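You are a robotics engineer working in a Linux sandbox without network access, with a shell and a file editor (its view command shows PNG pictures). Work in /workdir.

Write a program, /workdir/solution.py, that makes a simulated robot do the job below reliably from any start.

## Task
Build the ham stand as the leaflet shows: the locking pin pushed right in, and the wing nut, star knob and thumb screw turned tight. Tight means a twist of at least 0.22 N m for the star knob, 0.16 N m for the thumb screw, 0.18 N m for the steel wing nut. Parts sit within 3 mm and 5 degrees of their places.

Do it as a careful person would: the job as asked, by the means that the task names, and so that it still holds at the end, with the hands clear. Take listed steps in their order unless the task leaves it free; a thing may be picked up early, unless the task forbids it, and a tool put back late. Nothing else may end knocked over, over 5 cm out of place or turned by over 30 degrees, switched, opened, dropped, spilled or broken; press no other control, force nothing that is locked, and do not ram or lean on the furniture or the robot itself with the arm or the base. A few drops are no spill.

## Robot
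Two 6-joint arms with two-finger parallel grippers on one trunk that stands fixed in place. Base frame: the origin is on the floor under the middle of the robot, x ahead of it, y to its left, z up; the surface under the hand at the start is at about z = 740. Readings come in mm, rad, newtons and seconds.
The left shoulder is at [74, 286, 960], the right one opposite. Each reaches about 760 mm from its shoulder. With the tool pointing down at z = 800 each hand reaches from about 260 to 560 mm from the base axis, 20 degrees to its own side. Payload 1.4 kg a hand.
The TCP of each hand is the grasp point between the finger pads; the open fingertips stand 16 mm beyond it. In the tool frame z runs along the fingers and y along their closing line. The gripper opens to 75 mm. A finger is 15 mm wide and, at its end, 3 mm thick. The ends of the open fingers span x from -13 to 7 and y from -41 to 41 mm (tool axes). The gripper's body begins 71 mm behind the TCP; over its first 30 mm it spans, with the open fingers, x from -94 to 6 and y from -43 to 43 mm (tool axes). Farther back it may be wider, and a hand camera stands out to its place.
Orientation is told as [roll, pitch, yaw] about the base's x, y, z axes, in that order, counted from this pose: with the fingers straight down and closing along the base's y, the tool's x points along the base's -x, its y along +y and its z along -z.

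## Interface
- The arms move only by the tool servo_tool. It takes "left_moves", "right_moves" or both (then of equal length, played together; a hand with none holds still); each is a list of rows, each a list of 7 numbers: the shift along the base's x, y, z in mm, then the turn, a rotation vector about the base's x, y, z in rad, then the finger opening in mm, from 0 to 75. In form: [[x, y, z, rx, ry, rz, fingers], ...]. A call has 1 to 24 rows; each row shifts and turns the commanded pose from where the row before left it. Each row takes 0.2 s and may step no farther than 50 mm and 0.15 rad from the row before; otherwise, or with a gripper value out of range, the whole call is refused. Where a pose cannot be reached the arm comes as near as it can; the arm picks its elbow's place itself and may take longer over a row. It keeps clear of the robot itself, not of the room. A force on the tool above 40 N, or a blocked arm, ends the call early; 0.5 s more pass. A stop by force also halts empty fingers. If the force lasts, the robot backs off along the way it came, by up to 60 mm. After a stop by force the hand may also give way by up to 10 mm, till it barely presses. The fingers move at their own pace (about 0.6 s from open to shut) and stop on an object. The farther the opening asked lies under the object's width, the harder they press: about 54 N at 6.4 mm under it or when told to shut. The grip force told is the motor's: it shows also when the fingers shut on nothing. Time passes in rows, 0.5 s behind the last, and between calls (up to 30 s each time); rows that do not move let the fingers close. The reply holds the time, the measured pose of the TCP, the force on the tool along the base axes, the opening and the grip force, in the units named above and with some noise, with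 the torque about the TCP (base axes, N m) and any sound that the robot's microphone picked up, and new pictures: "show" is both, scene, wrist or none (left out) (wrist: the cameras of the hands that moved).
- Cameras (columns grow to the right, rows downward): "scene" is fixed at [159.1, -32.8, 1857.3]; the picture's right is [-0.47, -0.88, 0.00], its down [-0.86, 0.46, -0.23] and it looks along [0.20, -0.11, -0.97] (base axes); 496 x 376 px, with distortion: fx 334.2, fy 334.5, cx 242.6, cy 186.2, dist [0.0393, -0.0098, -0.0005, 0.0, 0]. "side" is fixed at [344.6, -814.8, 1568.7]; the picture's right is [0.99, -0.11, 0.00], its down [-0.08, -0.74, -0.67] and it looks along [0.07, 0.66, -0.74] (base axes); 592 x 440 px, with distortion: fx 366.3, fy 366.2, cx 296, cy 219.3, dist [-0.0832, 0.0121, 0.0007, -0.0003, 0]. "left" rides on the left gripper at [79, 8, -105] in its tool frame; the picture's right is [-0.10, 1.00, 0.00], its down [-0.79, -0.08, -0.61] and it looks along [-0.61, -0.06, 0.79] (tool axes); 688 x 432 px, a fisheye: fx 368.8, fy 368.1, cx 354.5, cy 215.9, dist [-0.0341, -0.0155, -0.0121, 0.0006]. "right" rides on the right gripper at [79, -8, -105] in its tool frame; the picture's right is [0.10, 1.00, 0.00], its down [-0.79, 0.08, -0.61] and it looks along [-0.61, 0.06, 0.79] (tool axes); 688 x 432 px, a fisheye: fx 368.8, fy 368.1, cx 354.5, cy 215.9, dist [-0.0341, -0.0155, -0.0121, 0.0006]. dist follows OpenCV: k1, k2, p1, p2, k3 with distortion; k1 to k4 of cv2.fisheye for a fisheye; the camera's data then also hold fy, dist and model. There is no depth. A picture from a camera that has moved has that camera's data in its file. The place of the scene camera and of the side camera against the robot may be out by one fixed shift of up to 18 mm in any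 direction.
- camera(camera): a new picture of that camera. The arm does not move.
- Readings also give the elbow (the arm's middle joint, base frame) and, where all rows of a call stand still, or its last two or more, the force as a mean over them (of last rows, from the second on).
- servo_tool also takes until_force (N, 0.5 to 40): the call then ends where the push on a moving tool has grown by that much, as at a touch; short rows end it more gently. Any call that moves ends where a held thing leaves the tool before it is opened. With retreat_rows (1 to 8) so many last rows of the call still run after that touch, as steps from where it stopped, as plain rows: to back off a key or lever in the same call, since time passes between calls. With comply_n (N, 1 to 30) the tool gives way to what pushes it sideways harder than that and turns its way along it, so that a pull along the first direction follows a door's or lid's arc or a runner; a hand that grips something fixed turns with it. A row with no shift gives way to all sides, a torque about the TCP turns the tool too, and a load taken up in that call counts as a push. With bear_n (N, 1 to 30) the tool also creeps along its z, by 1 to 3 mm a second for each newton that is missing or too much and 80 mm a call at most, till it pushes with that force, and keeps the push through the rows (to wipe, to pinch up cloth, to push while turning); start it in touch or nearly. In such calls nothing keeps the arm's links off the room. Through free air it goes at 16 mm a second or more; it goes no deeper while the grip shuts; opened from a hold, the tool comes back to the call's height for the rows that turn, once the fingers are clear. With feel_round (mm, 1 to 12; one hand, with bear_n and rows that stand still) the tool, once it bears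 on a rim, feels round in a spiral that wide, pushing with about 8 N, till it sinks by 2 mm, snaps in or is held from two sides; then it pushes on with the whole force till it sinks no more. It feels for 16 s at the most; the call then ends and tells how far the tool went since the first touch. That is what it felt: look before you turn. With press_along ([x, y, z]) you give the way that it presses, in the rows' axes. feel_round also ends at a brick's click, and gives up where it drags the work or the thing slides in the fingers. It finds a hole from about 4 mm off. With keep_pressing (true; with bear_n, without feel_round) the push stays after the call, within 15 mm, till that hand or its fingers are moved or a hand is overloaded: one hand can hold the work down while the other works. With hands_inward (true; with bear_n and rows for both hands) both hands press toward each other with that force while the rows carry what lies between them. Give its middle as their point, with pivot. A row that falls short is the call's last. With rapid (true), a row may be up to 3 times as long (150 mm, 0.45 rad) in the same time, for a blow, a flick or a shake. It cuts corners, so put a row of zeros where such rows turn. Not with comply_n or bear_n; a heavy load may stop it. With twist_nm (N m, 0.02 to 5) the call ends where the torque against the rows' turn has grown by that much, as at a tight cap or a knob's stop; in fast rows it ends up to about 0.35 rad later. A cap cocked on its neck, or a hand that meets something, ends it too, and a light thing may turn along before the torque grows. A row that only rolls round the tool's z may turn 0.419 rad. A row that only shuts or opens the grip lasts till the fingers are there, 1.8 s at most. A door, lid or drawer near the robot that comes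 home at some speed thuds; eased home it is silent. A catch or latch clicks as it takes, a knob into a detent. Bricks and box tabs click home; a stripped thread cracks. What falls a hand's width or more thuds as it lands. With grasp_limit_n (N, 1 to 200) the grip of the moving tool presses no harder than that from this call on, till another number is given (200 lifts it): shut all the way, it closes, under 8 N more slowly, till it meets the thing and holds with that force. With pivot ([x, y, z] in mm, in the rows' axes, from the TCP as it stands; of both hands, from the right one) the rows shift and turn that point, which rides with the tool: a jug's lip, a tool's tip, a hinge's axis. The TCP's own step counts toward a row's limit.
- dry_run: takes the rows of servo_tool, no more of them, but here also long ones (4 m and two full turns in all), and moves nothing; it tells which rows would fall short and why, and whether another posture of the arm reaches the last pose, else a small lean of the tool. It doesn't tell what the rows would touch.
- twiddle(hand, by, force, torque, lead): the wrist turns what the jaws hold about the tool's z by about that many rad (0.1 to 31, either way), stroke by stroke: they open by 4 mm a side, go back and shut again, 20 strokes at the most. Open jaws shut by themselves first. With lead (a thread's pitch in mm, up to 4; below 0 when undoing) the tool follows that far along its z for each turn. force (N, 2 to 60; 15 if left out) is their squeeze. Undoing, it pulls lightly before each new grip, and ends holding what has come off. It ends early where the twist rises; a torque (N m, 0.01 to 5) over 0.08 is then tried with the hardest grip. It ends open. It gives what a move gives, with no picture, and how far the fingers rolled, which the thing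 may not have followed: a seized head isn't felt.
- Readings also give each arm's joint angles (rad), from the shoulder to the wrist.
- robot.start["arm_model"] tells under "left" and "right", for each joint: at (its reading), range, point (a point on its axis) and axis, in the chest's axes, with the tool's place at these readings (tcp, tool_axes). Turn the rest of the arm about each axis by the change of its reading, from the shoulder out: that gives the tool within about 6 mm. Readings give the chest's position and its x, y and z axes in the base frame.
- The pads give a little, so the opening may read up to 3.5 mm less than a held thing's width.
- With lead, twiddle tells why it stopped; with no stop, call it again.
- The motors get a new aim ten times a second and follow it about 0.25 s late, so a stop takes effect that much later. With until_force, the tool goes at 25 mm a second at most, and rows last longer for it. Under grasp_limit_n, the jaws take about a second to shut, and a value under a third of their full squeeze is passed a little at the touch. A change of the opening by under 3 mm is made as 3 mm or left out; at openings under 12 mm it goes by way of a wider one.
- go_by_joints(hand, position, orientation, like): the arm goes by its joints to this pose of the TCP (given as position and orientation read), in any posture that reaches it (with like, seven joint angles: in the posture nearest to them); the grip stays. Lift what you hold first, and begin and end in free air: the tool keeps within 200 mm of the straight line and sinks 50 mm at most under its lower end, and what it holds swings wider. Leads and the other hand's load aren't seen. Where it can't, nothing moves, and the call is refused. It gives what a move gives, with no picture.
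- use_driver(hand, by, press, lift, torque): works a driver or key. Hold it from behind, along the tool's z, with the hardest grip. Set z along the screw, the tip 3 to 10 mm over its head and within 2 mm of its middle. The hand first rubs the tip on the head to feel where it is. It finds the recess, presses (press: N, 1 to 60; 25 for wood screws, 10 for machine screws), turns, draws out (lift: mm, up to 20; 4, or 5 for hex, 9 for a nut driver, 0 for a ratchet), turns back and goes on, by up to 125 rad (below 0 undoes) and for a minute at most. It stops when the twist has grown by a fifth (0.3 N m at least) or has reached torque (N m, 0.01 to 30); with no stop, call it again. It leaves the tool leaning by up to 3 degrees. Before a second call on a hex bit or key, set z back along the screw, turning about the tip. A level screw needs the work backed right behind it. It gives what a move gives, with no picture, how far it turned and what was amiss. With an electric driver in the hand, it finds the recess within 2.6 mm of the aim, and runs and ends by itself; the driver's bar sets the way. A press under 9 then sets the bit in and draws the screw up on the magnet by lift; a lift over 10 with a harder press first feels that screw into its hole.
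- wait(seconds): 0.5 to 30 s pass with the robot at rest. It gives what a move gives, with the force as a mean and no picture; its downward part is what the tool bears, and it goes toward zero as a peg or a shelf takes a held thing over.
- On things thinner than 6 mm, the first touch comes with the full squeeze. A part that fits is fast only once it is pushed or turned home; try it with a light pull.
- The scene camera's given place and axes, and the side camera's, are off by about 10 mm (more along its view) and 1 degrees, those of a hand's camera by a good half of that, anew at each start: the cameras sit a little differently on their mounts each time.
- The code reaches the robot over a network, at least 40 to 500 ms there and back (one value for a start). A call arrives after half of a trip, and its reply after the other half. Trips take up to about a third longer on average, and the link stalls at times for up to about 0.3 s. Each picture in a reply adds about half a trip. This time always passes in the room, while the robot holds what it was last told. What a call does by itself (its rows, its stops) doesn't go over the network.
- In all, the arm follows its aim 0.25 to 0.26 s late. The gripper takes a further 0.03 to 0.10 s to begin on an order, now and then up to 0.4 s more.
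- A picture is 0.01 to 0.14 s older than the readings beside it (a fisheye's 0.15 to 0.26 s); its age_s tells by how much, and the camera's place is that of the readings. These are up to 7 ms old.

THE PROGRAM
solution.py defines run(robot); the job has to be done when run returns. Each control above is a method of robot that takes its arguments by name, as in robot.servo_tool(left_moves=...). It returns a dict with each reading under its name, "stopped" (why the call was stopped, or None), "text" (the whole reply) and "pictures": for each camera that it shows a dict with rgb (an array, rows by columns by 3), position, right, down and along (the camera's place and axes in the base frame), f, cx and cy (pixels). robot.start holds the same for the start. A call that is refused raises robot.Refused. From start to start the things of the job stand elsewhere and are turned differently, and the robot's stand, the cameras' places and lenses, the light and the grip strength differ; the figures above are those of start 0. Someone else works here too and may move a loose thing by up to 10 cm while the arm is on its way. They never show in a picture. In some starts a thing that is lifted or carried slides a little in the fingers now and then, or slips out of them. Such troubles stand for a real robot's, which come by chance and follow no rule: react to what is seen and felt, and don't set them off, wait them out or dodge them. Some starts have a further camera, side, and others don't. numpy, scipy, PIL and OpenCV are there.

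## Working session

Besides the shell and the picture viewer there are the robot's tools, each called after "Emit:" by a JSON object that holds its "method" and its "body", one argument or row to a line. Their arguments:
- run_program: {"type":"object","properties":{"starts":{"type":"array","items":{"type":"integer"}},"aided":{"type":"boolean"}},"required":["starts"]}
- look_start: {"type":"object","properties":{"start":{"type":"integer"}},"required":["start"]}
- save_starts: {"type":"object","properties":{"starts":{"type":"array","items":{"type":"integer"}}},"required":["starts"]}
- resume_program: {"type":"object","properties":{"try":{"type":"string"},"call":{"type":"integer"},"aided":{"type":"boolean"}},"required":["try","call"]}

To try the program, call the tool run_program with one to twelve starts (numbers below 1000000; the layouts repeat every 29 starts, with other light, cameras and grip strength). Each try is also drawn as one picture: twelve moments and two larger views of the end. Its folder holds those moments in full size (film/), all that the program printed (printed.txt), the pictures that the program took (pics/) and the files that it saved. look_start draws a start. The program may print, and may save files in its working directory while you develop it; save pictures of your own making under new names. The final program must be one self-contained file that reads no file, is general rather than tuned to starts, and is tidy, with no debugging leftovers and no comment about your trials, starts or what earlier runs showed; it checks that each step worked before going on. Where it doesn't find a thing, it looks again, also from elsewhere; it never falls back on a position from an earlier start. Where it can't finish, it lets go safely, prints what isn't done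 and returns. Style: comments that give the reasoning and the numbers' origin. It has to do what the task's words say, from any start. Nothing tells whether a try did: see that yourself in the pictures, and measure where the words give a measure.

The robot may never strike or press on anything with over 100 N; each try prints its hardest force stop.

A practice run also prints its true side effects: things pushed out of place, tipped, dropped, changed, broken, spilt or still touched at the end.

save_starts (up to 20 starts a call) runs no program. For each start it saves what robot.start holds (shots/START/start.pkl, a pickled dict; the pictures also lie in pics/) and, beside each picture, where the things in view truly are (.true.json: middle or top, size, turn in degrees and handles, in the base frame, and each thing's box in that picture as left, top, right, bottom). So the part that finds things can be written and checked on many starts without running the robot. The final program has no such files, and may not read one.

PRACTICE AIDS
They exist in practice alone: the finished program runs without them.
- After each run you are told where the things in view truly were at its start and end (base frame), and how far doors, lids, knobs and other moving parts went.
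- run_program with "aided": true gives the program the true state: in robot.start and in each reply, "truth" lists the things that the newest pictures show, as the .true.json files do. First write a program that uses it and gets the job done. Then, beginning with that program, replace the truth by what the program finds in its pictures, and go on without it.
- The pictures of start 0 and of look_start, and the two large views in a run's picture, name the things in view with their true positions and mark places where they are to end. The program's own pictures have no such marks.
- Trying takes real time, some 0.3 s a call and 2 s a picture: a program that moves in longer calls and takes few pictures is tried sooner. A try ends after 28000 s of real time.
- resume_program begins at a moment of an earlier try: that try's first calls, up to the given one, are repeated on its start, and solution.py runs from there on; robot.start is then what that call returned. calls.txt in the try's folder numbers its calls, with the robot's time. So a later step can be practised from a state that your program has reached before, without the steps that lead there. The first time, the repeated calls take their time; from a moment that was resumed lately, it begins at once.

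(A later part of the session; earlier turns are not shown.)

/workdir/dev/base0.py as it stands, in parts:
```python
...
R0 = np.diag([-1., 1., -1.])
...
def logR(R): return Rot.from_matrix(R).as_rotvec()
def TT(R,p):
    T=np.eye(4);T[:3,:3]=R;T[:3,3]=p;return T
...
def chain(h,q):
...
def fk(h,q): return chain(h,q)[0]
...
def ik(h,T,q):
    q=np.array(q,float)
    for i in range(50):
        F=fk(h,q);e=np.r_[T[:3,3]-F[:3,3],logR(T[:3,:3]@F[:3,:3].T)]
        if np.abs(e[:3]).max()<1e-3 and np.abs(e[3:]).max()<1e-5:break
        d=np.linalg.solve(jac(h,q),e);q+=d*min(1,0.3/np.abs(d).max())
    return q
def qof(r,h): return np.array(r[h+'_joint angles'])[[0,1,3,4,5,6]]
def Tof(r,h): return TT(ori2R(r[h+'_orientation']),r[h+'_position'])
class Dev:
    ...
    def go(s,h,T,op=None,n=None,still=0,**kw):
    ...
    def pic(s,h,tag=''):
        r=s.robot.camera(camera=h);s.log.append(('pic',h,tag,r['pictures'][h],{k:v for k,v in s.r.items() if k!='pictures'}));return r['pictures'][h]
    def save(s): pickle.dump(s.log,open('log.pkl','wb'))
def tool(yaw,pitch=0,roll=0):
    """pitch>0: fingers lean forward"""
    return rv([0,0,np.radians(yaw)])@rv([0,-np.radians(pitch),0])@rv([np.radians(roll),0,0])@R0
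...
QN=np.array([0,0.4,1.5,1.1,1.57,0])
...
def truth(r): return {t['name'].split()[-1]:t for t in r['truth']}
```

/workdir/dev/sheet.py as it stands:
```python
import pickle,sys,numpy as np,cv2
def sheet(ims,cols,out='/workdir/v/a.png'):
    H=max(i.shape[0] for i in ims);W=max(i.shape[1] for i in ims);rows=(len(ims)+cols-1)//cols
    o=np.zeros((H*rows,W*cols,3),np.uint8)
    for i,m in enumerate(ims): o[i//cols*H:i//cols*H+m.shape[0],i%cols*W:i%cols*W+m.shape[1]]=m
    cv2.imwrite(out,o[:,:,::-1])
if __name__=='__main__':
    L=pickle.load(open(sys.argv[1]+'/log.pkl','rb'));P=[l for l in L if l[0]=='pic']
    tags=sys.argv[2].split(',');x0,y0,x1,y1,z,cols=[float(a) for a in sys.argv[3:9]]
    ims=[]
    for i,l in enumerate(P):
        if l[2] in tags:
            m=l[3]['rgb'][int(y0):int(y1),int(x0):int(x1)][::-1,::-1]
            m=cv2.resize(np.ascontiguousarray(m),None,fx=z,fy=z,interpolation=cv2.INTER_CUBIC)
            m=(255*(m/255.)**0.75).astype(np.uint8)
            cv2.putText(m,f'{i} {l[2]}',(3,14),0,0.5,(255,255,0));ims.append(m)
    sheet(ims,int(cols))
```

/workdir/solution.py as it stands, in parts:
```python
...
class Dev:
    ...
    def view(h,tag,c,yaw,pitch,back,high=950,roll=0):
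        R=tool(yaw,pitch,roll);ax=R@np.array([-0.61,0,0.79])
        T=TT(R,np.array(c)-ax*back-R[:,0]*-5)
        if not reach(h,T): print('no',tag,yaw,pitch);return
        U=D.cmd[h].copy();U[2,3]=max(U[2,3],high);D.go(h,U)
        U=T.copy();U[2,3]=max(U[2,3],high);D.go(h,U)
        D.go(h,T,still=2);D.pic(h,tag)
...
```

View /workdir/v/b.png

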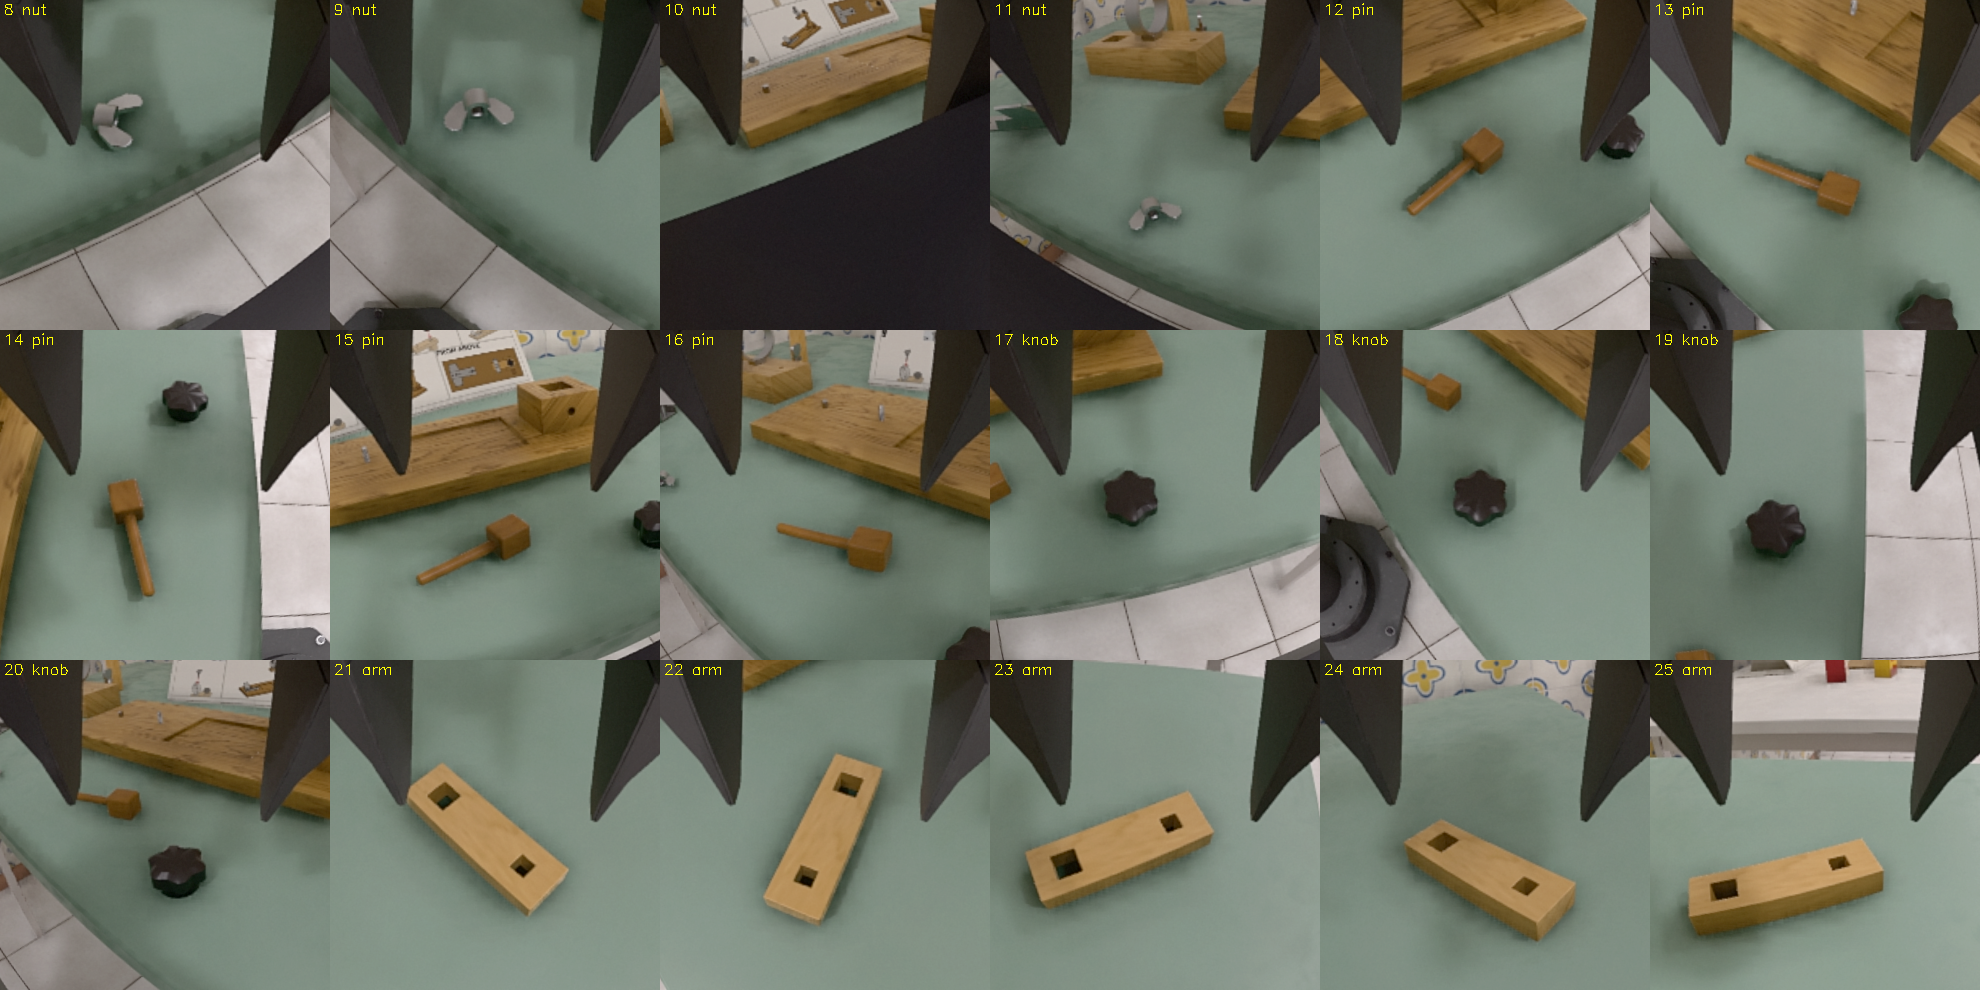

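View /workdir/v/a.png

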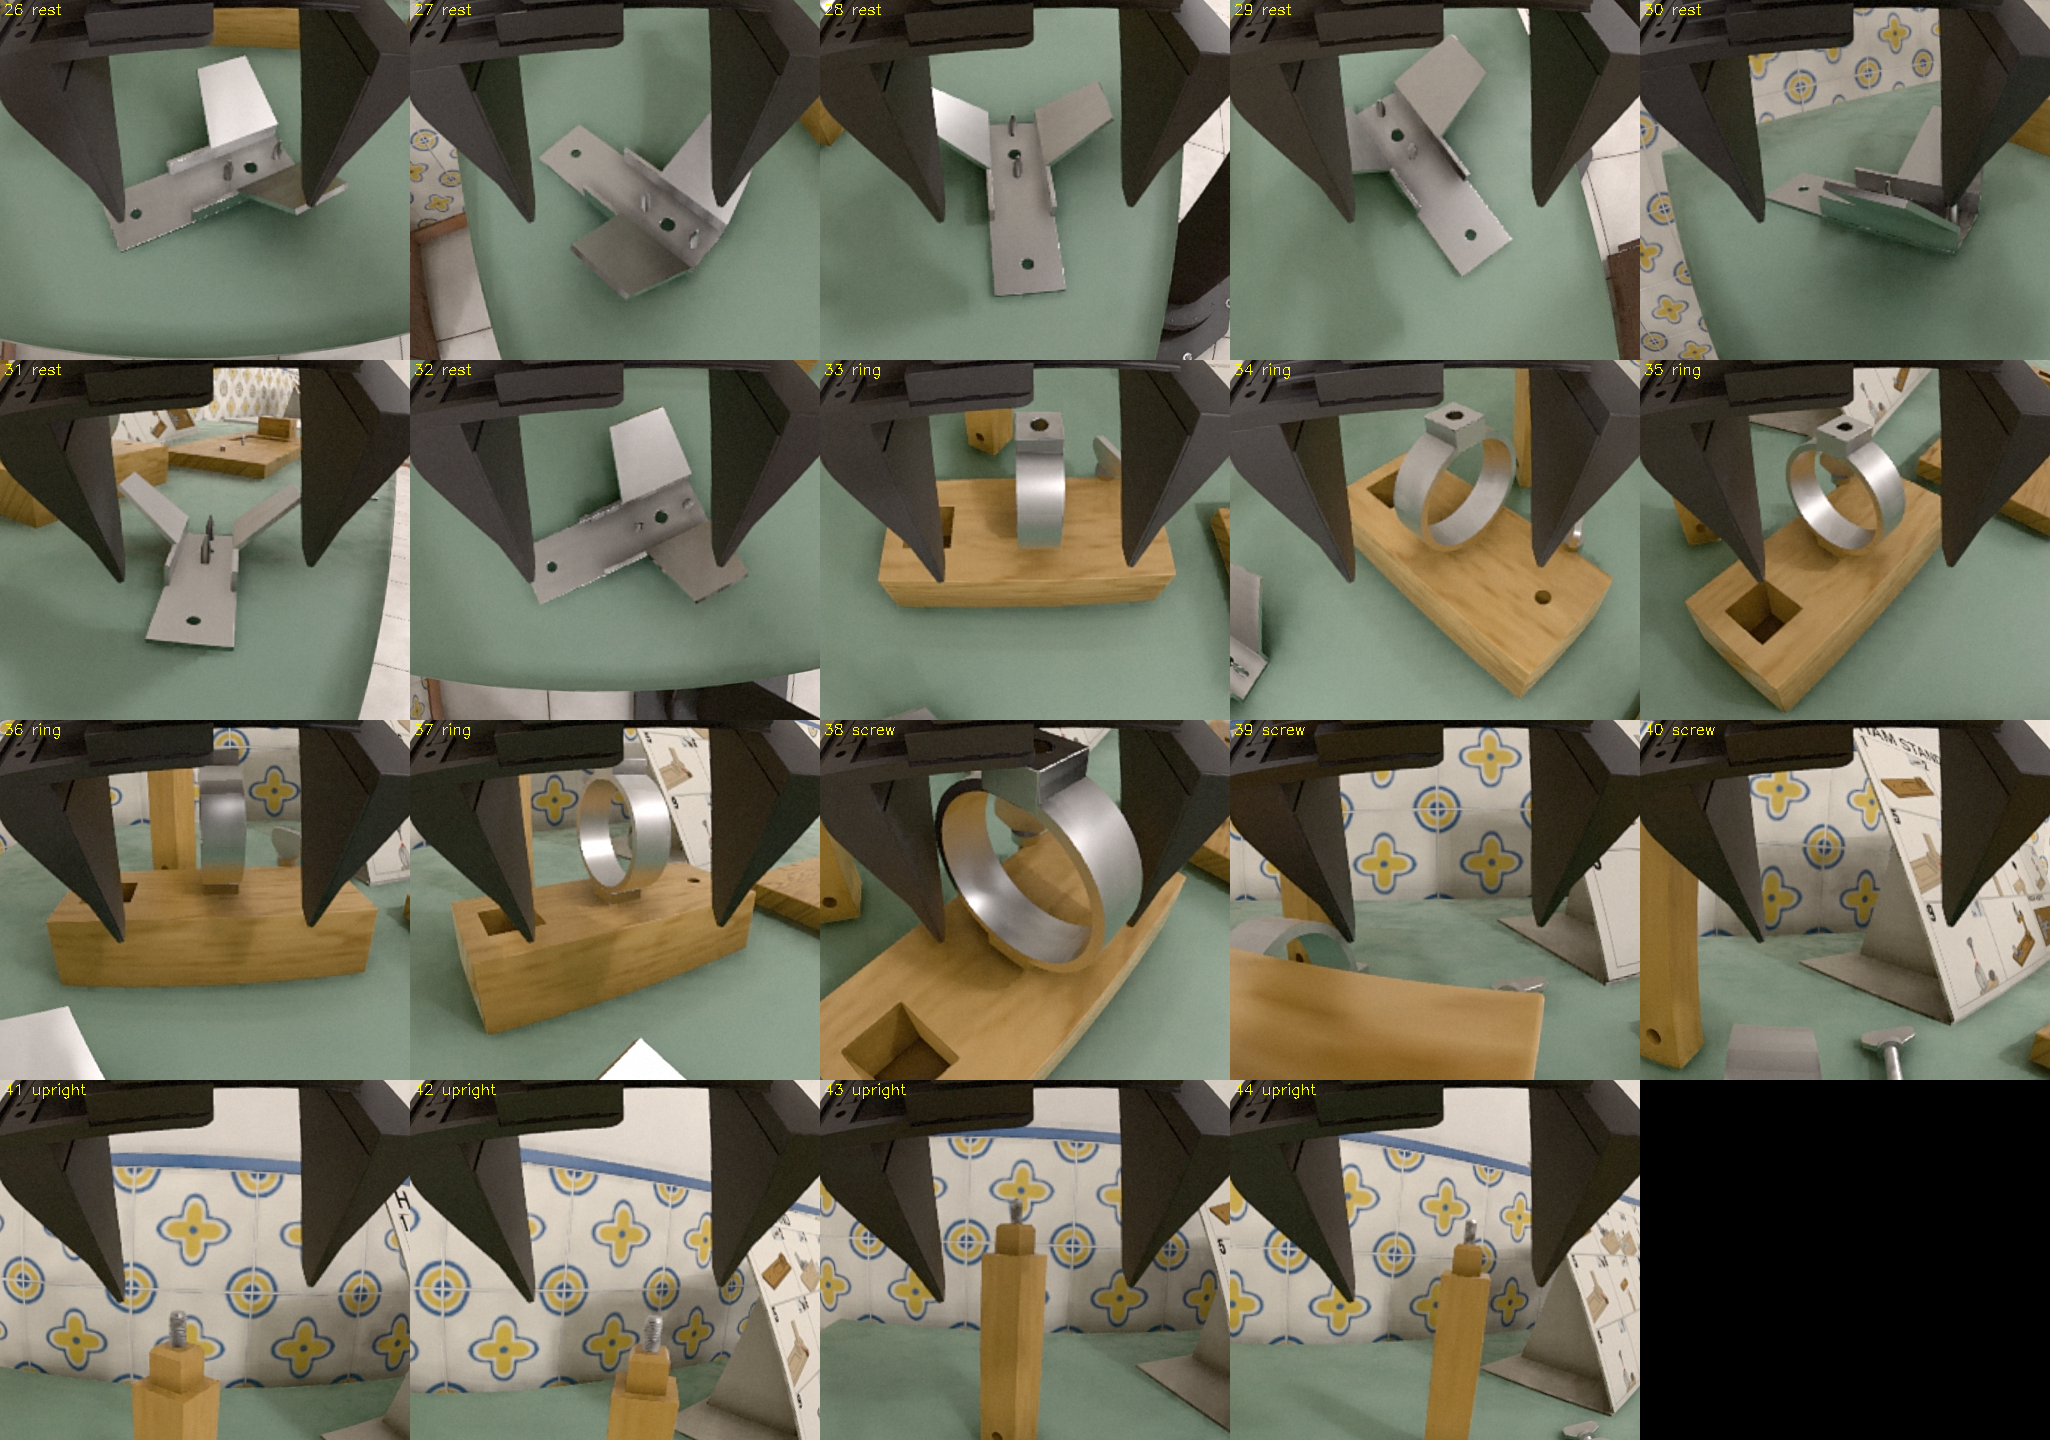

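```bash
cd /workdir; mkdir -p src; cat > src/a_geometry.py <<'EOF'
import itertools

import cv2
import numpy as np
from scipy.spatial import ConvexHull
from scipy.spatial.transform import Rotation

# ------------------------------------------------------------------ geometry
# Lengths are in mm, angles in rad. A pose is a 4 x 4 matrix; a twist is a
# shift followed by a rotation vector.

DEG = np.pi / 180
X, Y, Z = np.eye(3)


def rot(vector):
    """Rotation matrix of a rotation vector."""
    return cv2.Rodrigues(np.asarray(vector, float))[0]


def rotvec(matrix):
    return Rotation.from_matrix(matrix[:3, :3]).as_rotvec()


def pose(place=(0, 0, 0), turn=None):
    out = np.eye(4)
    out[:3, 3] = place
    if turn is not None:
        out[:3, :3] = turn if np.ndim(turn) == 2 else rot(turn)
    return out


def inv(a):
    return pose(-a[:3, :3].T @ a[:3, 3], a[:3, :3].T)


def apply(a, points):
    return np.asarray(points, float) @ a[:3, :3].T + a[:3, 3]


def from_twist(twist):
    return pose(twist[:3], twist[3:])


def to_twist(a):
    return np.r_[a[:3, 3], rotvec(a)]


def shifted(a, shift):
    """The pose moved along the base's axes."""
    return pose(shift) @ a


def turned(a, point, vector):
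    """The pose turned about a point, both given in the base frame."""
    return pose(point, vector) @ pose(-np.asarray(point, float)) @ a


def between(a, b, share):
    """Straight line for the place, even turn for the axes."""
    turn = rot(share * rotvec(b[:3, :3] @ a[:3, :3].T))
    return pose(a[:3, 3] + share * (b[:3, 3] - a[:3, 3]), turn @ a[:3, :3])


def apart(a, b):
    """Distance and angle between two poses."""
    return norm(a[:3, 3] - b[:3, 3]), norm(rotvec(a[:3, :3].T @ b[:3, :3]))


def norm(vector):
    return float(np.linalg.norm(vector))


def unit(vector):
    return vector / (np.linalg.norm(vector, axis=-1, keepdims=True) + 1e-12)


def wrap(angle, period=2 * np.pi):
    return (angle + period / 2) % period - period / 2


def heading(vector):
    return float(np.arctan2(vector[1], vector[0]))


class Solid:
    """A convex body, the hull of some points, less convex holes."""

    def __init__(self, points, holes=(), drawn=True):
        self.points, self.holes, self.drawn = np.asarray(points, float), holes, drawn
        hull = ConvexHull(self.points)
        first = np.unique(hull.equations.round(4) + 0.0, axis=0, return_index=True)[1]
        self.planes = hull.equations[first]
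        self.edges = []
        for i, (corners, neighbours) in enumerate(zip(hull.simplices, hull.neighbors)):
            for k, j in enumerate(neighbours):
                n1, n2 = hull.equations[i, :3], hull.equations[j, :3]
                if i < j and n1 @ n2 < 0.9999:
                    self.edges.append((*np.delete(corners, k), n1, n2))

    def span(self, eye, rays, grow):
        """Where the rays eye + t * ray enter and leave the hull."""
        height = self.planes[:, :3] @ eye + self.planes[:, 3] - grow
        rate = rays @ self.planes[:, :3].T + 1e-12
        t = -height / rate
        return (np.where(rate < 0, t, 0).max(axis=1).clip(0),
                np.where(rate > 0, t, 1).min(axis=1).clip(max=1))

    def hides(self, eye, rays, grow):
        enter, leave = self.span(eye, rays, grow)
        hit = enter < leave
        for hole in self.holes:
            index = np.flatnonzero(hit)
            a, b = hole.span(eye, rays[index], 0.1)
            hit[index[(a <= enter[index]) & (b >= leave[index])]] = False
        return hit

    def distance(self, points):
        """A lower bound of the distance to the hull; negative inside."""
        return (points @ self.planes[:, :3].T + self.planes[:, 3]).max(axis=1)


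class Model:
    """Solids in one frame, with points spread along their edges."""

    def __init__(self, solids, step=2.0):
        self.solids = solids
        rows = []
        for solid in solids:
            for body in (solid, *solid.holes) if solid.drawn else ():
                for i, j, n1, n2 in body.edges:
                    a, b = body.points[i], body.points[j]
                    crease = n1 @ n2 < np.cos(28 * DEG)
                    if crease or body is solid:
                        count = max(1, round(norm(b - a) / step))
                        for share in (np.arange(count) + 0.5) / count:
                            rows.append([*(a + share * (b - a)), *unit(b - a), *n1, *n2,
                                         crease, body is not solid, norm(b - a) / count])
        rows = np.array(rows).reshape(-1, 15)
        self.points, self.tangents, self.n1, self.n2 = np.split(rows[:, :12], 4, axis=1)
        self.crease, self.of_hole, self.length = rows[:, 12] > 0, rows[:, 13] > 0, rows[:, 14]
        corners = np.vstack([solid.points for solid in solids])
        self.corners = corners[ConvexHull(corners).vertices]
        self.middle = (corners.min(axis=0) + corners.max(axis=0)) / 2
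        self.radius = np.linalg.norm(corners - self.middle, axis=1).max()

    def hides(self, eye, points, grow=-0.15):
        hidden = np.zeros(len(points), bool)
        rays = points - eye
        # Only rays that pass through the bounding sphere can be blocked.
        t = (rays @ (self.middle - eye) / (rays ** 2).sum(axis=1)).clip(0, 1)
        near = np.linalg.norm(eye + t[:, None] * rays - self.middle, axis=1) < self.radius + 3
        for solid in self.solids:
            index = np.flatnonzero(near & ~hidden)
            if len(index):
                hidden[index] = solid.hides(eye, rays[index], grow)
        return hidden

    def outline(self, eye):
        """Indices of the edge points that show as an edge from the eye."""
        sight = eye - self.points
        front1, front2 = (self.n1 * sight).sum(axis=1) > 0, (self.n2 * sight).sum(axis=1) > 0
        index = np.flatnonzero(self.of_hole | (front1 != front2) | (self.crease & front1))
        return index[~self.hides(eye, self.points[index])]

    def distance(self, points):
        return np.min([solid.distance(points) for solid in self.solids], axis=0)


def box(x, y, z):
    return np.array(list(itertools.product(x, y, z)), float)


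def both(half):
    return -half, half


def lathe(profile, centre=(0, 0), sides=24):
    """Points of a round body along z, from (radius, z) pairs."""
    angles = np.arange(sides) * 2 * np.pi / sides
    return np.array([[centre[0] + r * np.cos(a), centre[1] + r * np.sin(a), z]
                     for r, z in profile for a in angles])


def along_y(points):
    """Lays a body that was built along z along y."""
    return points[:, [0, 2, 1]]


def plate(outline, y):
    """A flat piece from its (x, z) outline and its span in y."""
    return np.array([[x, side, z] for x, z in outline for side in y], float)
EOF
cat > src/c_vision.py <<'EOF'


# ------------------------------------------------------------------ pictures

class View:
    """A picture with its lens. The camera's frame is right, down, along."""

    def __init__(self, picture):
        self.rgb = np.asarray(picture["rgb"])
        self.size = np.array(self.rgb.shape[1::-1])
        self.focal = np.array([picture["f"], picture.get("fy", picture["f"])])
        self.centre = np.array([picture["cx"], picture["cy"]])
        self.dist = np.asarray(picture.get("dist", np.zeros(5)), float)
        self.fisheye = picture.get("model") == "fisheye"
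        axes = np.column_stack([picture[name] for name in ("right", "down", "along")])
        self.told = pose(picture["position"], Rotation.from_matrix(axes).as_matrix())
        # In logarithms a shadow shifts the first channel only, and a colour
        # cast adds a constant; the 12 keeps the grain of dark parts small.
        r, g, b = np.moveaxis(np.log(self.rgb.astype(np.float32) + 12), 2, 0)
        self.channels = cv2.GaussianBlur(np.dstack([(r + g + b) / 3, r - g, g - b]), (0, 0), 0.6)

    def project(self, points):
        x, y, z = np.moveaxis(points, -1, 0)
        k = self.dist
        if self.fisheye:
            radius = np.hypot(x, y) + 1e-9
            angle = np.arctan2(radius, z)
            a2 = np.minimum(angle, 1.15) ** 2
            scale = angle * (1 + a2 * (k[0] + a2 * (k[1] + a2 * (k[2] + a2 * k[3])))) / radius
            flat = np.stack([x * scale, y * scale], axis=-1)
        else:
            x, y = x / np.maximum(z, 1), y / np.maximum(z, 1)
            r2 = np.minimum(x * x + y * y, 2)
            scale = 1 + r2 * (k[0] + r2 * (k[1] + r2 * k[4]))
            flat = np.stack([x * scale + 2 * k[2] * x * y + k[3] * (r2 + 2 * x * x),
                             y * scale + 2 * k[3] * x * y + k[2] * (r2 + 2 * y * y)], axis=-1)
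        return flat * self.focal + self.centre

    def inside(self, pixels, margin=4):
        ok = ((pixels > margin) & (pixels < self.size - 1 - margin)).all(axis=-1)
        if self.fisheye:  # the lens's circle ends about 355 px from the middle
            ok &= np.linalg.norm(pixels - self.centre, axis=-1) < 345
        return ok


def sample(image, pixels):
    pixels = pixels.astype(np.float32)
    return cv2.remap(image, pixels[..., 0], pixels[..., 1], cv2.INTER_LINEAR,
                     borderMode=cv2.BORDER_REPLICATE)


class Edges:
    """A model's visible edges in one view, and the picture's contrast across them."""

    STEP = 0.5  # px between samples across an edge

    def __init__(self, view, model, seen, others, reach):
        eye = inv(seen)[:3, 3]
        index = model.outline(eye)
        points = apply(seen, model.points[index])
        keep = view.inside(view.project(points))
        for other, other_seen, grow in others:
            back = inv(other_seen)
            keep[keep] = ~other.hides(back[:3, 3], apply(back, points[keep]), grow)
        self.index, points = index[keep], points[keep]
        self.view, self.points = view, model.points[self.index]
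        self.pixels = view.project(points)
        along = view.project(points + 0.1 * model.tangents[self.index] @ seen[:3, :3].T) - self.pixels
        # A point stands for as many pixels of edge as it covers, up to the
        # 5 px over which its contrast is averaged.
        self.weight = np.minimum(10 * np.linalg.norm(along, axis=1) * model.length[self.index], 5) / 5
        along = unit(along)
        self.normals = along @ [[0, 1], [-1, 0]]
        self.offsets = np.arange(-reach - 2, reach + 2.1, self.STEP)
        self.contrast = np.zeros((len(points), len(self.offsets)), np.float32)
        if len(points):
            line = self.pixels[:, None] + self.offsets[:, None] * self.normals[:, None]
            colour = sum(sample(view.channels, line + s * along[:, None]) for s in (-2, -1, 0, 1, 2)) / 5
            step = (colour[:, 4:] - colour[:, :-4]) * np.float32([1, 2.5, 1.5])
            self.contrast[:, 2:-2] = np.linalg.norm(step, axis=2)

    def shift(self, seen):
        """How far each point moves across its edge when the model is seen at this pose."""
        return ((self.view.project(apply(seen, self.points)) - self.pixels) * self.normals).sum(axis=1)


def peaks(contrast, offsets):
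    """Offsets and strengths (0 to 1) of the contrast's maxima along each line."""
    a, b, c = contrast[:, :-2], contrast[:, 1:-1], contrast[:, 2:]
    top = (b > a) & (b >= c)
    place = offsets[1:-1] + Edges.STEP * 0.5 * (a - c) / np.minimum(a - 2 * b + c, -1e-6) * top
    # Grain and wood figure give steps of about 0.05; true edges mostly over 0.15.
    return place, np.where(top, b ** 2 / (b ** 2 + 0.12 ** 2), 0)


def search(slopes, place, strength, weight, mean, reach, rng):
    """The state, in units of its prior, that lays the most points on edges."""
    grid = np.arange(-reach, reach + 0.1, 0.5)
    hits = np.zeros((len(place), len(grid)), np.float32)
    rows, columns = np.nonzero(strength)
    cells = np.round((place[rows, columns] + reach) * 2).astype(int).clip(0, len(grid) - 1)
    hits[rows, cells] = strength[rows, columns]
    hits[:, [0, -1]] = 0
    some = rng.permutation(len(place))[:350]
    hits, slopes, weight = hits[some], slopes[some], weight[some] * len(place) / len(some)
    states, spread = mean[None], 1.0
    for width in np.geomspace(max(reach / 8, 1), 0.8, 5):
        field = hits
        for k in range(1, int(4 * width) + 1):
            near = cv2.dilate(hits, np.ones((1, 2 * k + 1), np.uint8))
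            field = np.maximum(field, near * np.float32(np.exp(-0.5 * (k / 2 / width) ** 2)))
        steps = rng.standard_normal((1500, len(mean))) * spread
        if len(states) > 1:
            # Stay within a few widths in the picture, but roam where the picture says little.
            values, axes = np.linalg.eigh(slopes.T @ slopes / len(slopes))
            steps = steps * np.minimum(1, 1.2 * width / spread / np.sqrt(values.clip(1e-9))) @ axes.T
        states = np.vstack([states, states[rng.integers(len(states), size=len(steps))] + steps])
        cells = np.round((states @ slopes.T + reach) * 2).astype(int).clip(0, len(grid) - 1)
        score = field[np.arange(len(slopes)), cells] @ weight - 1.0 * ((states - mean) ** 2).sum(axis=1)
        states, spread = states[np.argsort(-score)[:25]], spread * 0.7
    return states[0]


class Fit:
    """Fits a state to the edges in some views.

    scene(state) lists (view, model, the model's pose in the camera, what may
    hide it). The state starts from zero, with the spread given in sigma.
    """

    def __init__(self, scene, sigma, start=None, rough=True):
        sigma = np.asarray(sigma, float)
        state = np.zeros(len(sigma)) if start is None else start / sigma
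        rng = np.random.default_rng(0)
        for stage in range(0 if rough else 2, 4):
            items = scene(state * sigma)
            nudged = [scene((state + 0.01 * axis) * sigma) for axis in np.eye(len(sigma))]
            reach = (30, 12, 5, 4)[stage]
            self.edges = [Edges(*item, reach) for item in items]
            slopes = np.vstack([np.column_stack([100 * e.shift(n[i][2]) for n in nudged])
                                for i, e in enumerate(self.edges)])
            weight = np.concatenate([e.weight for e in self.edges])
            self.support, self.count, self.score = 0.0, weight.sum(), 0.0
            self.state, self.covariance = state * sigma, np.diag(sigma ** 2)
            if self.count < 3:
                return
            place, strength = peaks(np.vstack([e.contrast for e in self.edges]), self.edges[0].offsets)
            step = np.zeros(len(sigma))
            if stage < 2:
                step = search(slopes, place, strength, weight, -state if stage == 0 else step, reach, rng)
            for width in (1.5, 1.2, 1.0, 0.8, 0.7, 0.6, 0.6, 0.6):
                miss = place - (slopes @ step)[:, None]
                chance = strength * np.exp(-0.5 * (miss / width) ** 2)
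                total = chance.sum(axis=1)
                miss = (chance * miss).sum(axis=1) / (total + 1e-9)
                # Neighbouring points share their errors, so each counts as 1 px of noise.
                trust = weight * total ** 2 / (total + 0.1) / np.maximum(total, 0.5)
                information = slopes.T @ (slopes * trust[:, None]) + np.eye(len(sigma))
                step = step + np.linalg.solve(information, slopes.T @ (trust * miss) - state - step)
            state = state + step
        self.state = state * sigma
        self.covariance = np.linalg.inv(information) * np.outer(sigma, sigma)
        self.trust, self.miss = trust, miss
        self.score = float(weight @ chance.max(axis=1))
        self.support = self.score / self.count
EOF
cat > dev/env.py <<'EOF'
import glob,pickle,json,sys,time,os
_src=''.join(open(f).read() for f in sorted(glob.glob('/workdir/src/*.py')))
exec(compile(_src,'/workdir/all.py','exec'),globals());open('/workdir/all.py','w').write(_src)
np.set_printoptions(precision=3,suppress=True,linewidth=200)
sys.path.insert(0,'/workdir/dev')
from sheet import sheet
def overlay(view,items,z=2,crop=None,pad=15,gam=0.75,flip=True,size=None,label=''):
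    """items: (model, seen, others)"""
    P=[Edges(view,m,s,o,2).pixels for m,s,o in items]
    A=np.vstack(P)
    if crop is None:
        if len(A)==0: crop=(0,0,688,432)
        else: crop=(*np.maximum(A.min(0)-pad,0).astype(int),*np.minimum(A.max(0)+pad,view.size).astype(int))
    x0,y0,x1,y1=crop
    if size: z=min(size[0]/(x1-x0),size[1]/(y1-y0))
    m=cv2.resize(view.rgb[y0:y1,x0:x1],None,fx=z,fy=z,interpolation=cv2.INTER_CUBIC)
    m=(255*(m/255.)**gam).astype(np.uint8)
    for k,p in enumerate(P):
        for u,v in (p-[x0,y0]+0.5)*z-0.5:
            cv2.circle(m,(int(u*8),int(v*8)),6,[(255,0,0),(0,0,255),(255,0,255),(0,255,255),(255,255,0)][k%5],-1,cv2.LINE_AA,3)
    if flip: m=np.ascontiguousarray(m[::-1,::-1])
    cv2.putText(m,str(label),(3,14),0,0.5,(255,255,0))
    return m
def pics(run):
    return [l for l in pickle.load(open(glob.glob(f'/workdir/runs/{run}*/log.pkl')[0],'rb')) if l[0]=='pic']
EOF
cat > dev/pm.py <<'EOF'
from env import *
def board(p):
    T=p['T'];bx=p['bx'];b=p['b'];m=p['m']
    rec=Solid(box((p['r0'],p['r1']),both(p['rw']),(T-p['rd'],T)))
    cross=[Solid(along_y(lathe([(p['hr'],s*m),(p['hr'],s*p['by'])],(bx,p['hz']),16))) for s in(-1,1)]
    mort=Solid(box((bx-m,bx+m),both(m),(T,64)))
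    return [Solid(box(both(200),both(80),(0,T)),[rec]),Solid(box((bx-b,bx+b),both(p['by']),(T,64)),[mort]+cross),
      Solid(lathe([(p['pr'],T),(p['pr'],T+p['ph']-1),(p['pr']-1,T+p['ph'])],(p['px'],0),16)),
      Solid(lathe([(p['sr'],T),(p['sr'],T+p['sh']-1.5),(p['sr']-1.5,T+p['sh'])],(p['sx'],0),16))]
PB=dict(T=24,bx=150,b=35,by=35,m=15.5,r0=-20,r1=100,rw=45,rd=4,hr=5,hz=44,pr=4,ph=8,px=-160,sr=4,sh=18,sx=-75)
EOF
cat > dev/t1.py <<'EOF'
from pm import *
P=pics('007');M=Model(board(PB),4)
B=pose([494,-150,740],Z*-87*DEG)
ims=[]
for i in [0,1,2,3,4,5,7,15,16]:
    v=View(P[i][3]);S=inv(v.told)@B
    t=time.time()
    f=Fit(lambda x:[(v,M,from_twist(x)@S,[])],[6,6,6,.04,.04,.04])
    print(i,f.state,f.support,f.count,time.time()-t)
    ims.append(overlay(v,[(M,from_twist(f.state)@S,[])],1,(0,0,688,432),label=i))
sheet(ims,3)
EOF
cd dev; python3 t1.py
```

```text
0 [-5.148 -1.486  8.536 -0.012  0.01   0.027] 0.47704864516587403 620.679466146271 0.3288388252258301
1 [-4.339 -5.745  6.842 -0.029  0.003  0.013] 0.4495378103671837 547.7870697777328 0.45181727409362793
2 [-2.205  5.388  7.499  0.022  0.011  0.033] 0.5420117667710065 424.77604976018375 0.10926985740661621
3 [-3.736 -3.774 10.603 -0.03   0.012  0.023] 0.4580503876623296 498.2212952754502 0.1825425624847412
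4 [-4.511 -5.123  3.257 -0.022 -0.011  0.007] 0.4477256010087889 476.9428308167463 0.1358332633972168
5 [-1.309  0.754  3.242  0.002  0.02   0.035] 0.4532135635459048 495.35501115460704 0.1272110939025879
7 [4.268 3.081 7.101 0.03  0.007 0.037] 0.3842285551150751 506.7764256176179 0.1608409881591797
15 [-0.078  1.207  2.294  0.015  0.012  0.041] 0.5291726259716477 445.0341208801767 0.24253201484680176
16 [-3.751 -2.793  6.378 -0.024  0.005  0.02 ] 0.48151105323738536 468.6864105882644 0.18198871612548828
```

View /workdir/v/a.png

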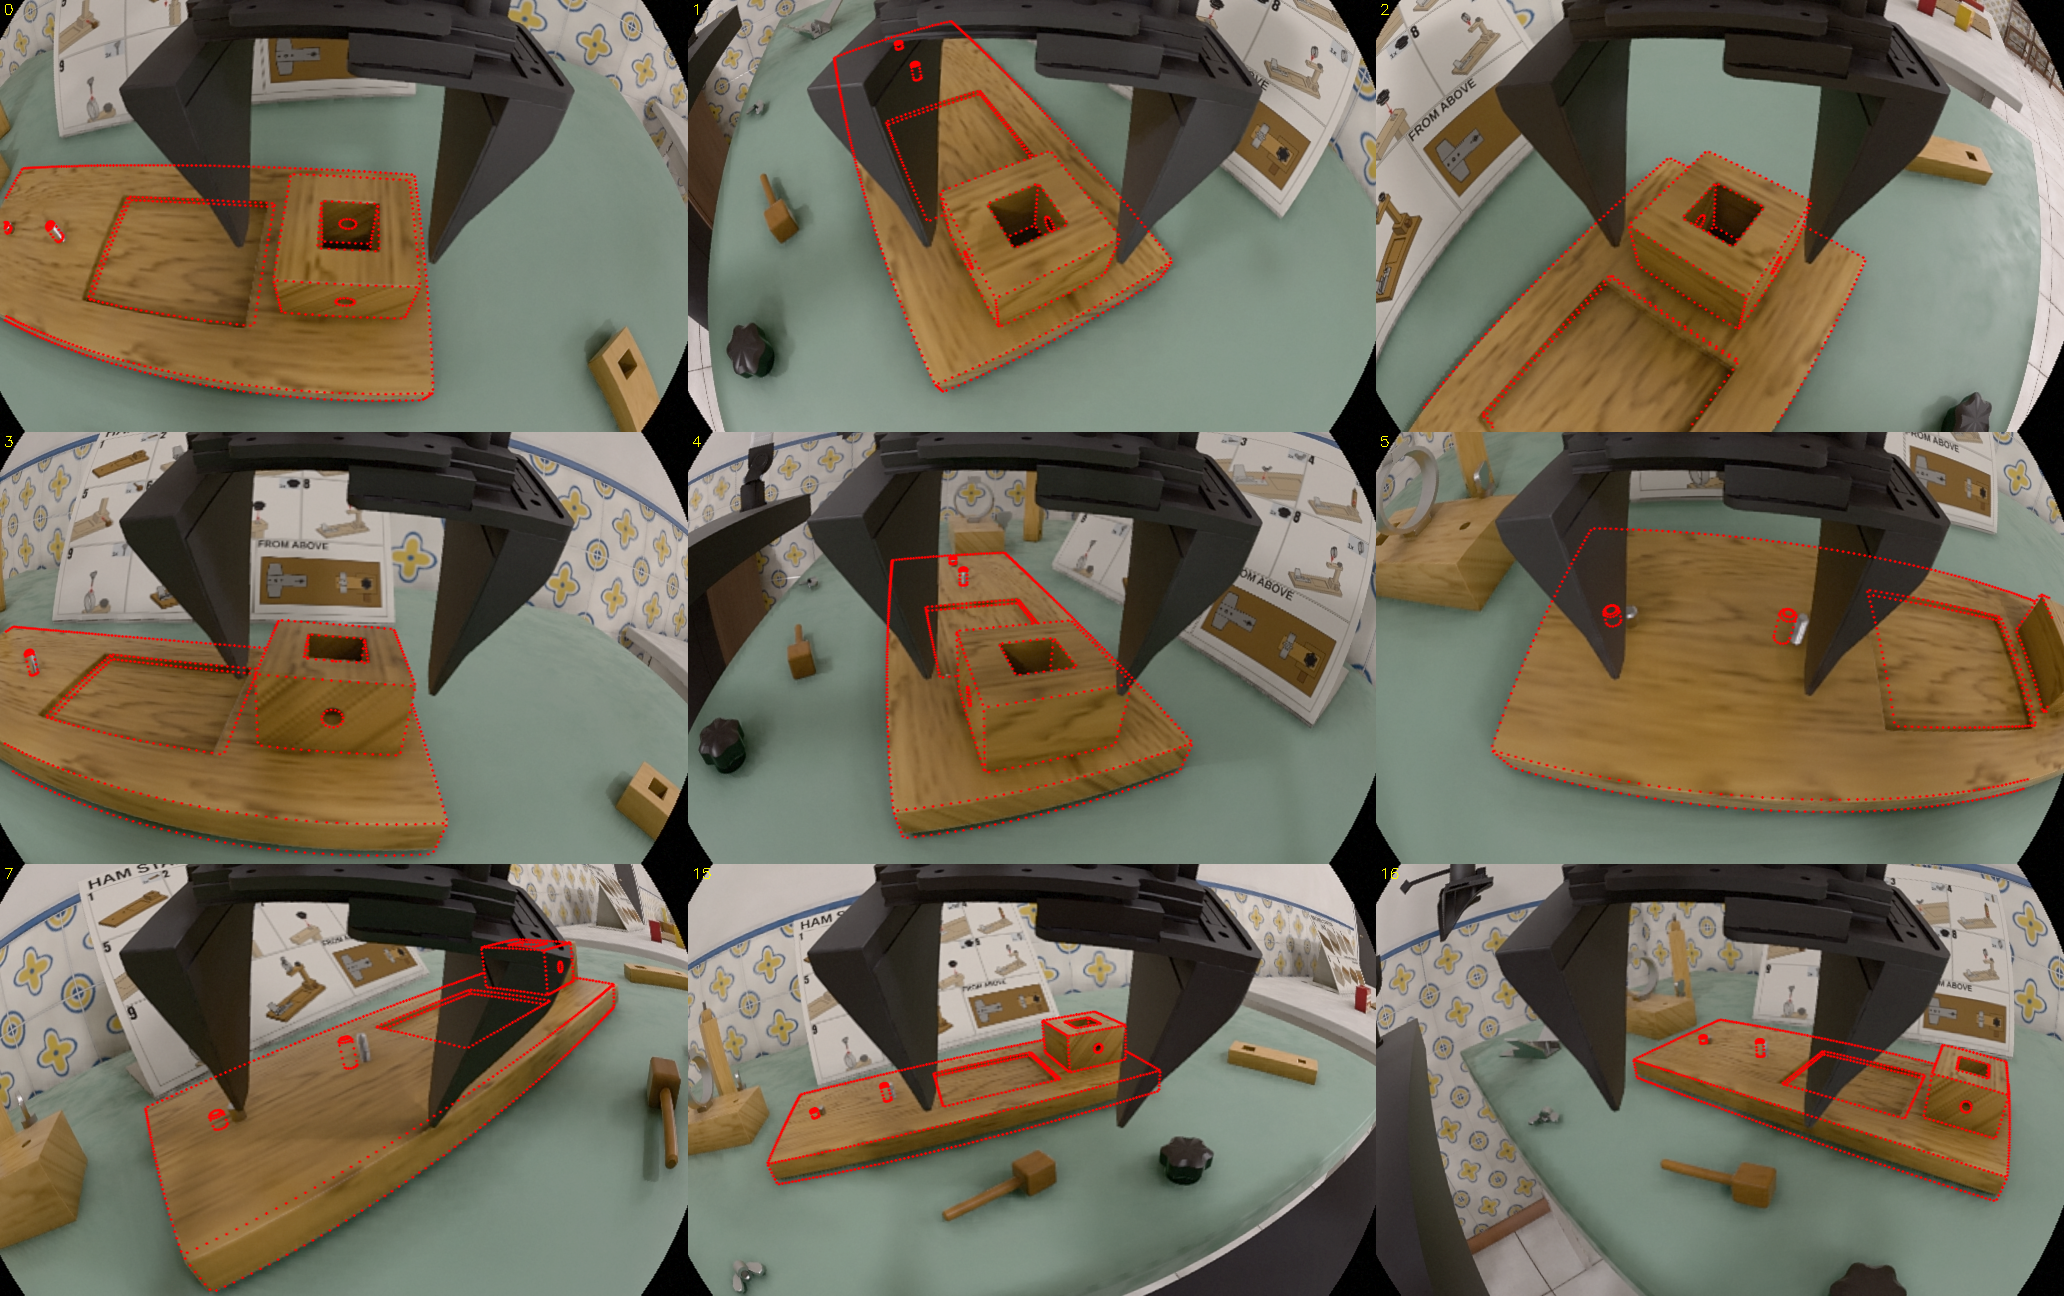

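```bash
cd /workdir; cat >> dev/base0.py <<'EOF'
def goq(D,h,q1,op=None,still=1):
    if op is not None: D.op[h]=op
    q0=ik(h,D.cmd[h],qof(D.r,h));n=int(np.ceil(max(np.abs(q1-q0).max()/0.07,1)))
    while True:
        Ts=[fk(h,q0+(q1-q0)*k/n) for k in range(n+1)]
        rows=[list(b[:3,3]-a[:3,3])+list(logR(b[:3,:3]@a[:3,:3].T))+[D.op[h]] for a,b in zip(Ts,Ts[1:])]
        R=np.array(rows)
        if np.linalg.norm(R[:,:3],axis=1).max()<45 and np.linalg.norm(R[:,3:6],axis=1).max()<0.14:break
        n+=1
    rows+=[[0]*6+[D.op[h]]]*still
    for i in range(0,len(rows),24):
        D.r=D.robot.servo_tool(**{h+'_moves':rows[i:i+24]})
        if D.r['stopped']: print('STOP',D.r['stopped'])
    D.cmd[h]=Ts[-1]
    D.log.append(('go',h,Ts[-1].copy(),{k:v for k,v in D.r.items() if k!='pictures'}))
    e=qof(D.r,h)-q1
    if np.abs(e).max()>0.1:
        print('off',e,D.r['text'][-300:]);D.cmd[h]=Tof(D.r,h)
def pts(h,q):
    T,P,A=chain(h,q)
    g=np.array([[0,0,16],[0,40,16],[0,-40,16],[-94,43,-71],[-94,-43,-71],[100,0,-105],[79,0,-130]])@T[:3,:3].T+T[:3,3]
    return np.vstack([g,P[3:]])
def calib(D,h,b,N,rng):
    s=1 if h=='left' else -1;k=0
    while k<N:
        q=rng.uniform([-0.4,-0.7,0.7,-1.2,0.4,-1.9],[1.1,1.0,2.3,1.45,2.74,1.9]);T=fk(h,q)
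        cam=T[:3,3]+T[:3,:3]@[79,0,-105];d=T[:3,:3].T@(b+[0,s*60,0]-cam);L=np.linalg.norm(d)
        if L>480 or d@[-0.42,0,0.91]/L<0.93: continue
        q0=ik(h,D.cmd[h],qof(D.r,h))
        G=np.vstack([pts(h,q0+(q-q0)*t) for t in np.linspace(0.1,1,10)])
        if G[:,2].min()<850 or G[:,0].max()>620 or G[:,0].min()<170 or (G[:,1]*s).min()<-130 or (G[:,1]*s).max()>470: continue
        if np.any((G[:,0]>440)&(G[:,1]>100)&(G[:,2]<950)): continue
        goq(D,h,q);D.pic(h,'cal');k+=1
EOF
cat dev/base0.py > solution.py; cat >> solution.py <<'EOF'
def run(robot):
    D=Dev(robot);tr=truth(robot.start);rng=np.random.default_rng(1)
    b=np.array(tr['board']['centre'])
    D.go('left',TT(R0,[250,420,990]))
    D.go('right',TT(R0,[330,-250,960]))
    calib(D,'right',b,40,rng)
    goq(D,'right',ik('right',TT(tool(0),[250,-420,990]),QN))
    D.go('left',TT(R0,[330,250,980]))
    calib(D,'left',b,40,rng)
    goq(D,'left',ik('left',TT(tool(0),[300,300,990]),QN))
    for h,y in(('right',-420),('left',400)):
        goq(D,h,ik(h,TT(tool(0,75),[480,y,1120]),QN))
        for op in(75,55,35,15,0):
            D.go(h,D.cmd[h],op=op,still=5);D.pic(h,'fing')
        D.go(h,D.cmd[h],op=75,still=3)
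    # right camera looks at the left gripper
    goq(D,'right',ik('right',TT(tool(65,45),[330,-130,980]),QN))
    for yaw in(-100,-50,0,50,90):
        goq(D,'left',ik('left',TT(tool(yaw-20,10),[390,110,920]),QN));D.pic('right','grip')
    D.save()
EOF
```

```text
(no output)
```

Emit:
{"method": "run_program", "body": {
  "starts": [0],
  "aided": true
}}

```text
start 0: the program ran to its end; ended at 477 s after 226 calls; force stops 0; side effects: none; picture: runs/008_start0/film.png
truly, at the start (base frame, mm): stand board middle [494.0, -150.0, 772.0], turned -87.0 degrees; spiked rest middle [343.0, 300.0, 765.0], turned 115.0 degrees; upright middle [658.0, 245.0, 832.0], turned 55.0 degrees; locking pin middle [327.0, -160.0, 751.0], turned 20.0 degrees; wooden arm middle [400.0, -533.0, 750.0], turned 31.0 degrees; hoof ring middle [535.0, 210.0, 818.0], turned -90.0 degrees; steel wing nut middle [277.0, 39.0, 747.0], turned -40.0 degrees; star knob middle [300.0, -295.0, 751.0], turned -97.0 degrees; thumb screw middle [579.0, 156.0, 779.0], turned 29.0 degrees; pine holder middle [535.0, 215.0, 762.0], turned -90.0 degrees
truly, at the end (base frame, mm): stand board middle [494.0, -150.0, 772.0], turned -87.0 degrees; spiked rest middle [343.0, 300.0, 765.0], turned 115.0 degrees; upright middle [658.0, 245.0, 832.0], turned 55.0 degrees; locking pin middle [327.0, -160.0, 751.0], turned 20.0 degrees; wooden arm middle [400.0, -533.0, 750.0], turned 31.0 degrees; hoof ring middle [535.0, 210.0, 818.0], turned -90.0 degrees; steel wing nut middle [277.0, 39.0, 747.0], turned -40.0 degrees; star knob middle [300.0, -295.0, 751.0], turned -97.0 degrees; thumb screw middle [579.0, 156.0, 779.0], turned 29.0 degrees; pine holder middle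 [535.0, 215.0, 762.0], turned -90.0 degrees
```

```bash
cd /workdir; python3 - <<'EOF'
import sys;sys.path.insert(0,'dev')
from env import *
P=pics('008')
ims=[]
for i in [80,82,84,90,91,92,93,94,89]:
    m=np.ascontiguousarray((255*(P[i][3]['rgb']/255.)**0.6).astype(np.uint8)[::-1,::-1]);cv2.putText(m,str(i),(3,14),0,0.5,(255,255,0));ims.append(m)
sheet(ims,3)
EOF
```

```text
(no output)
```

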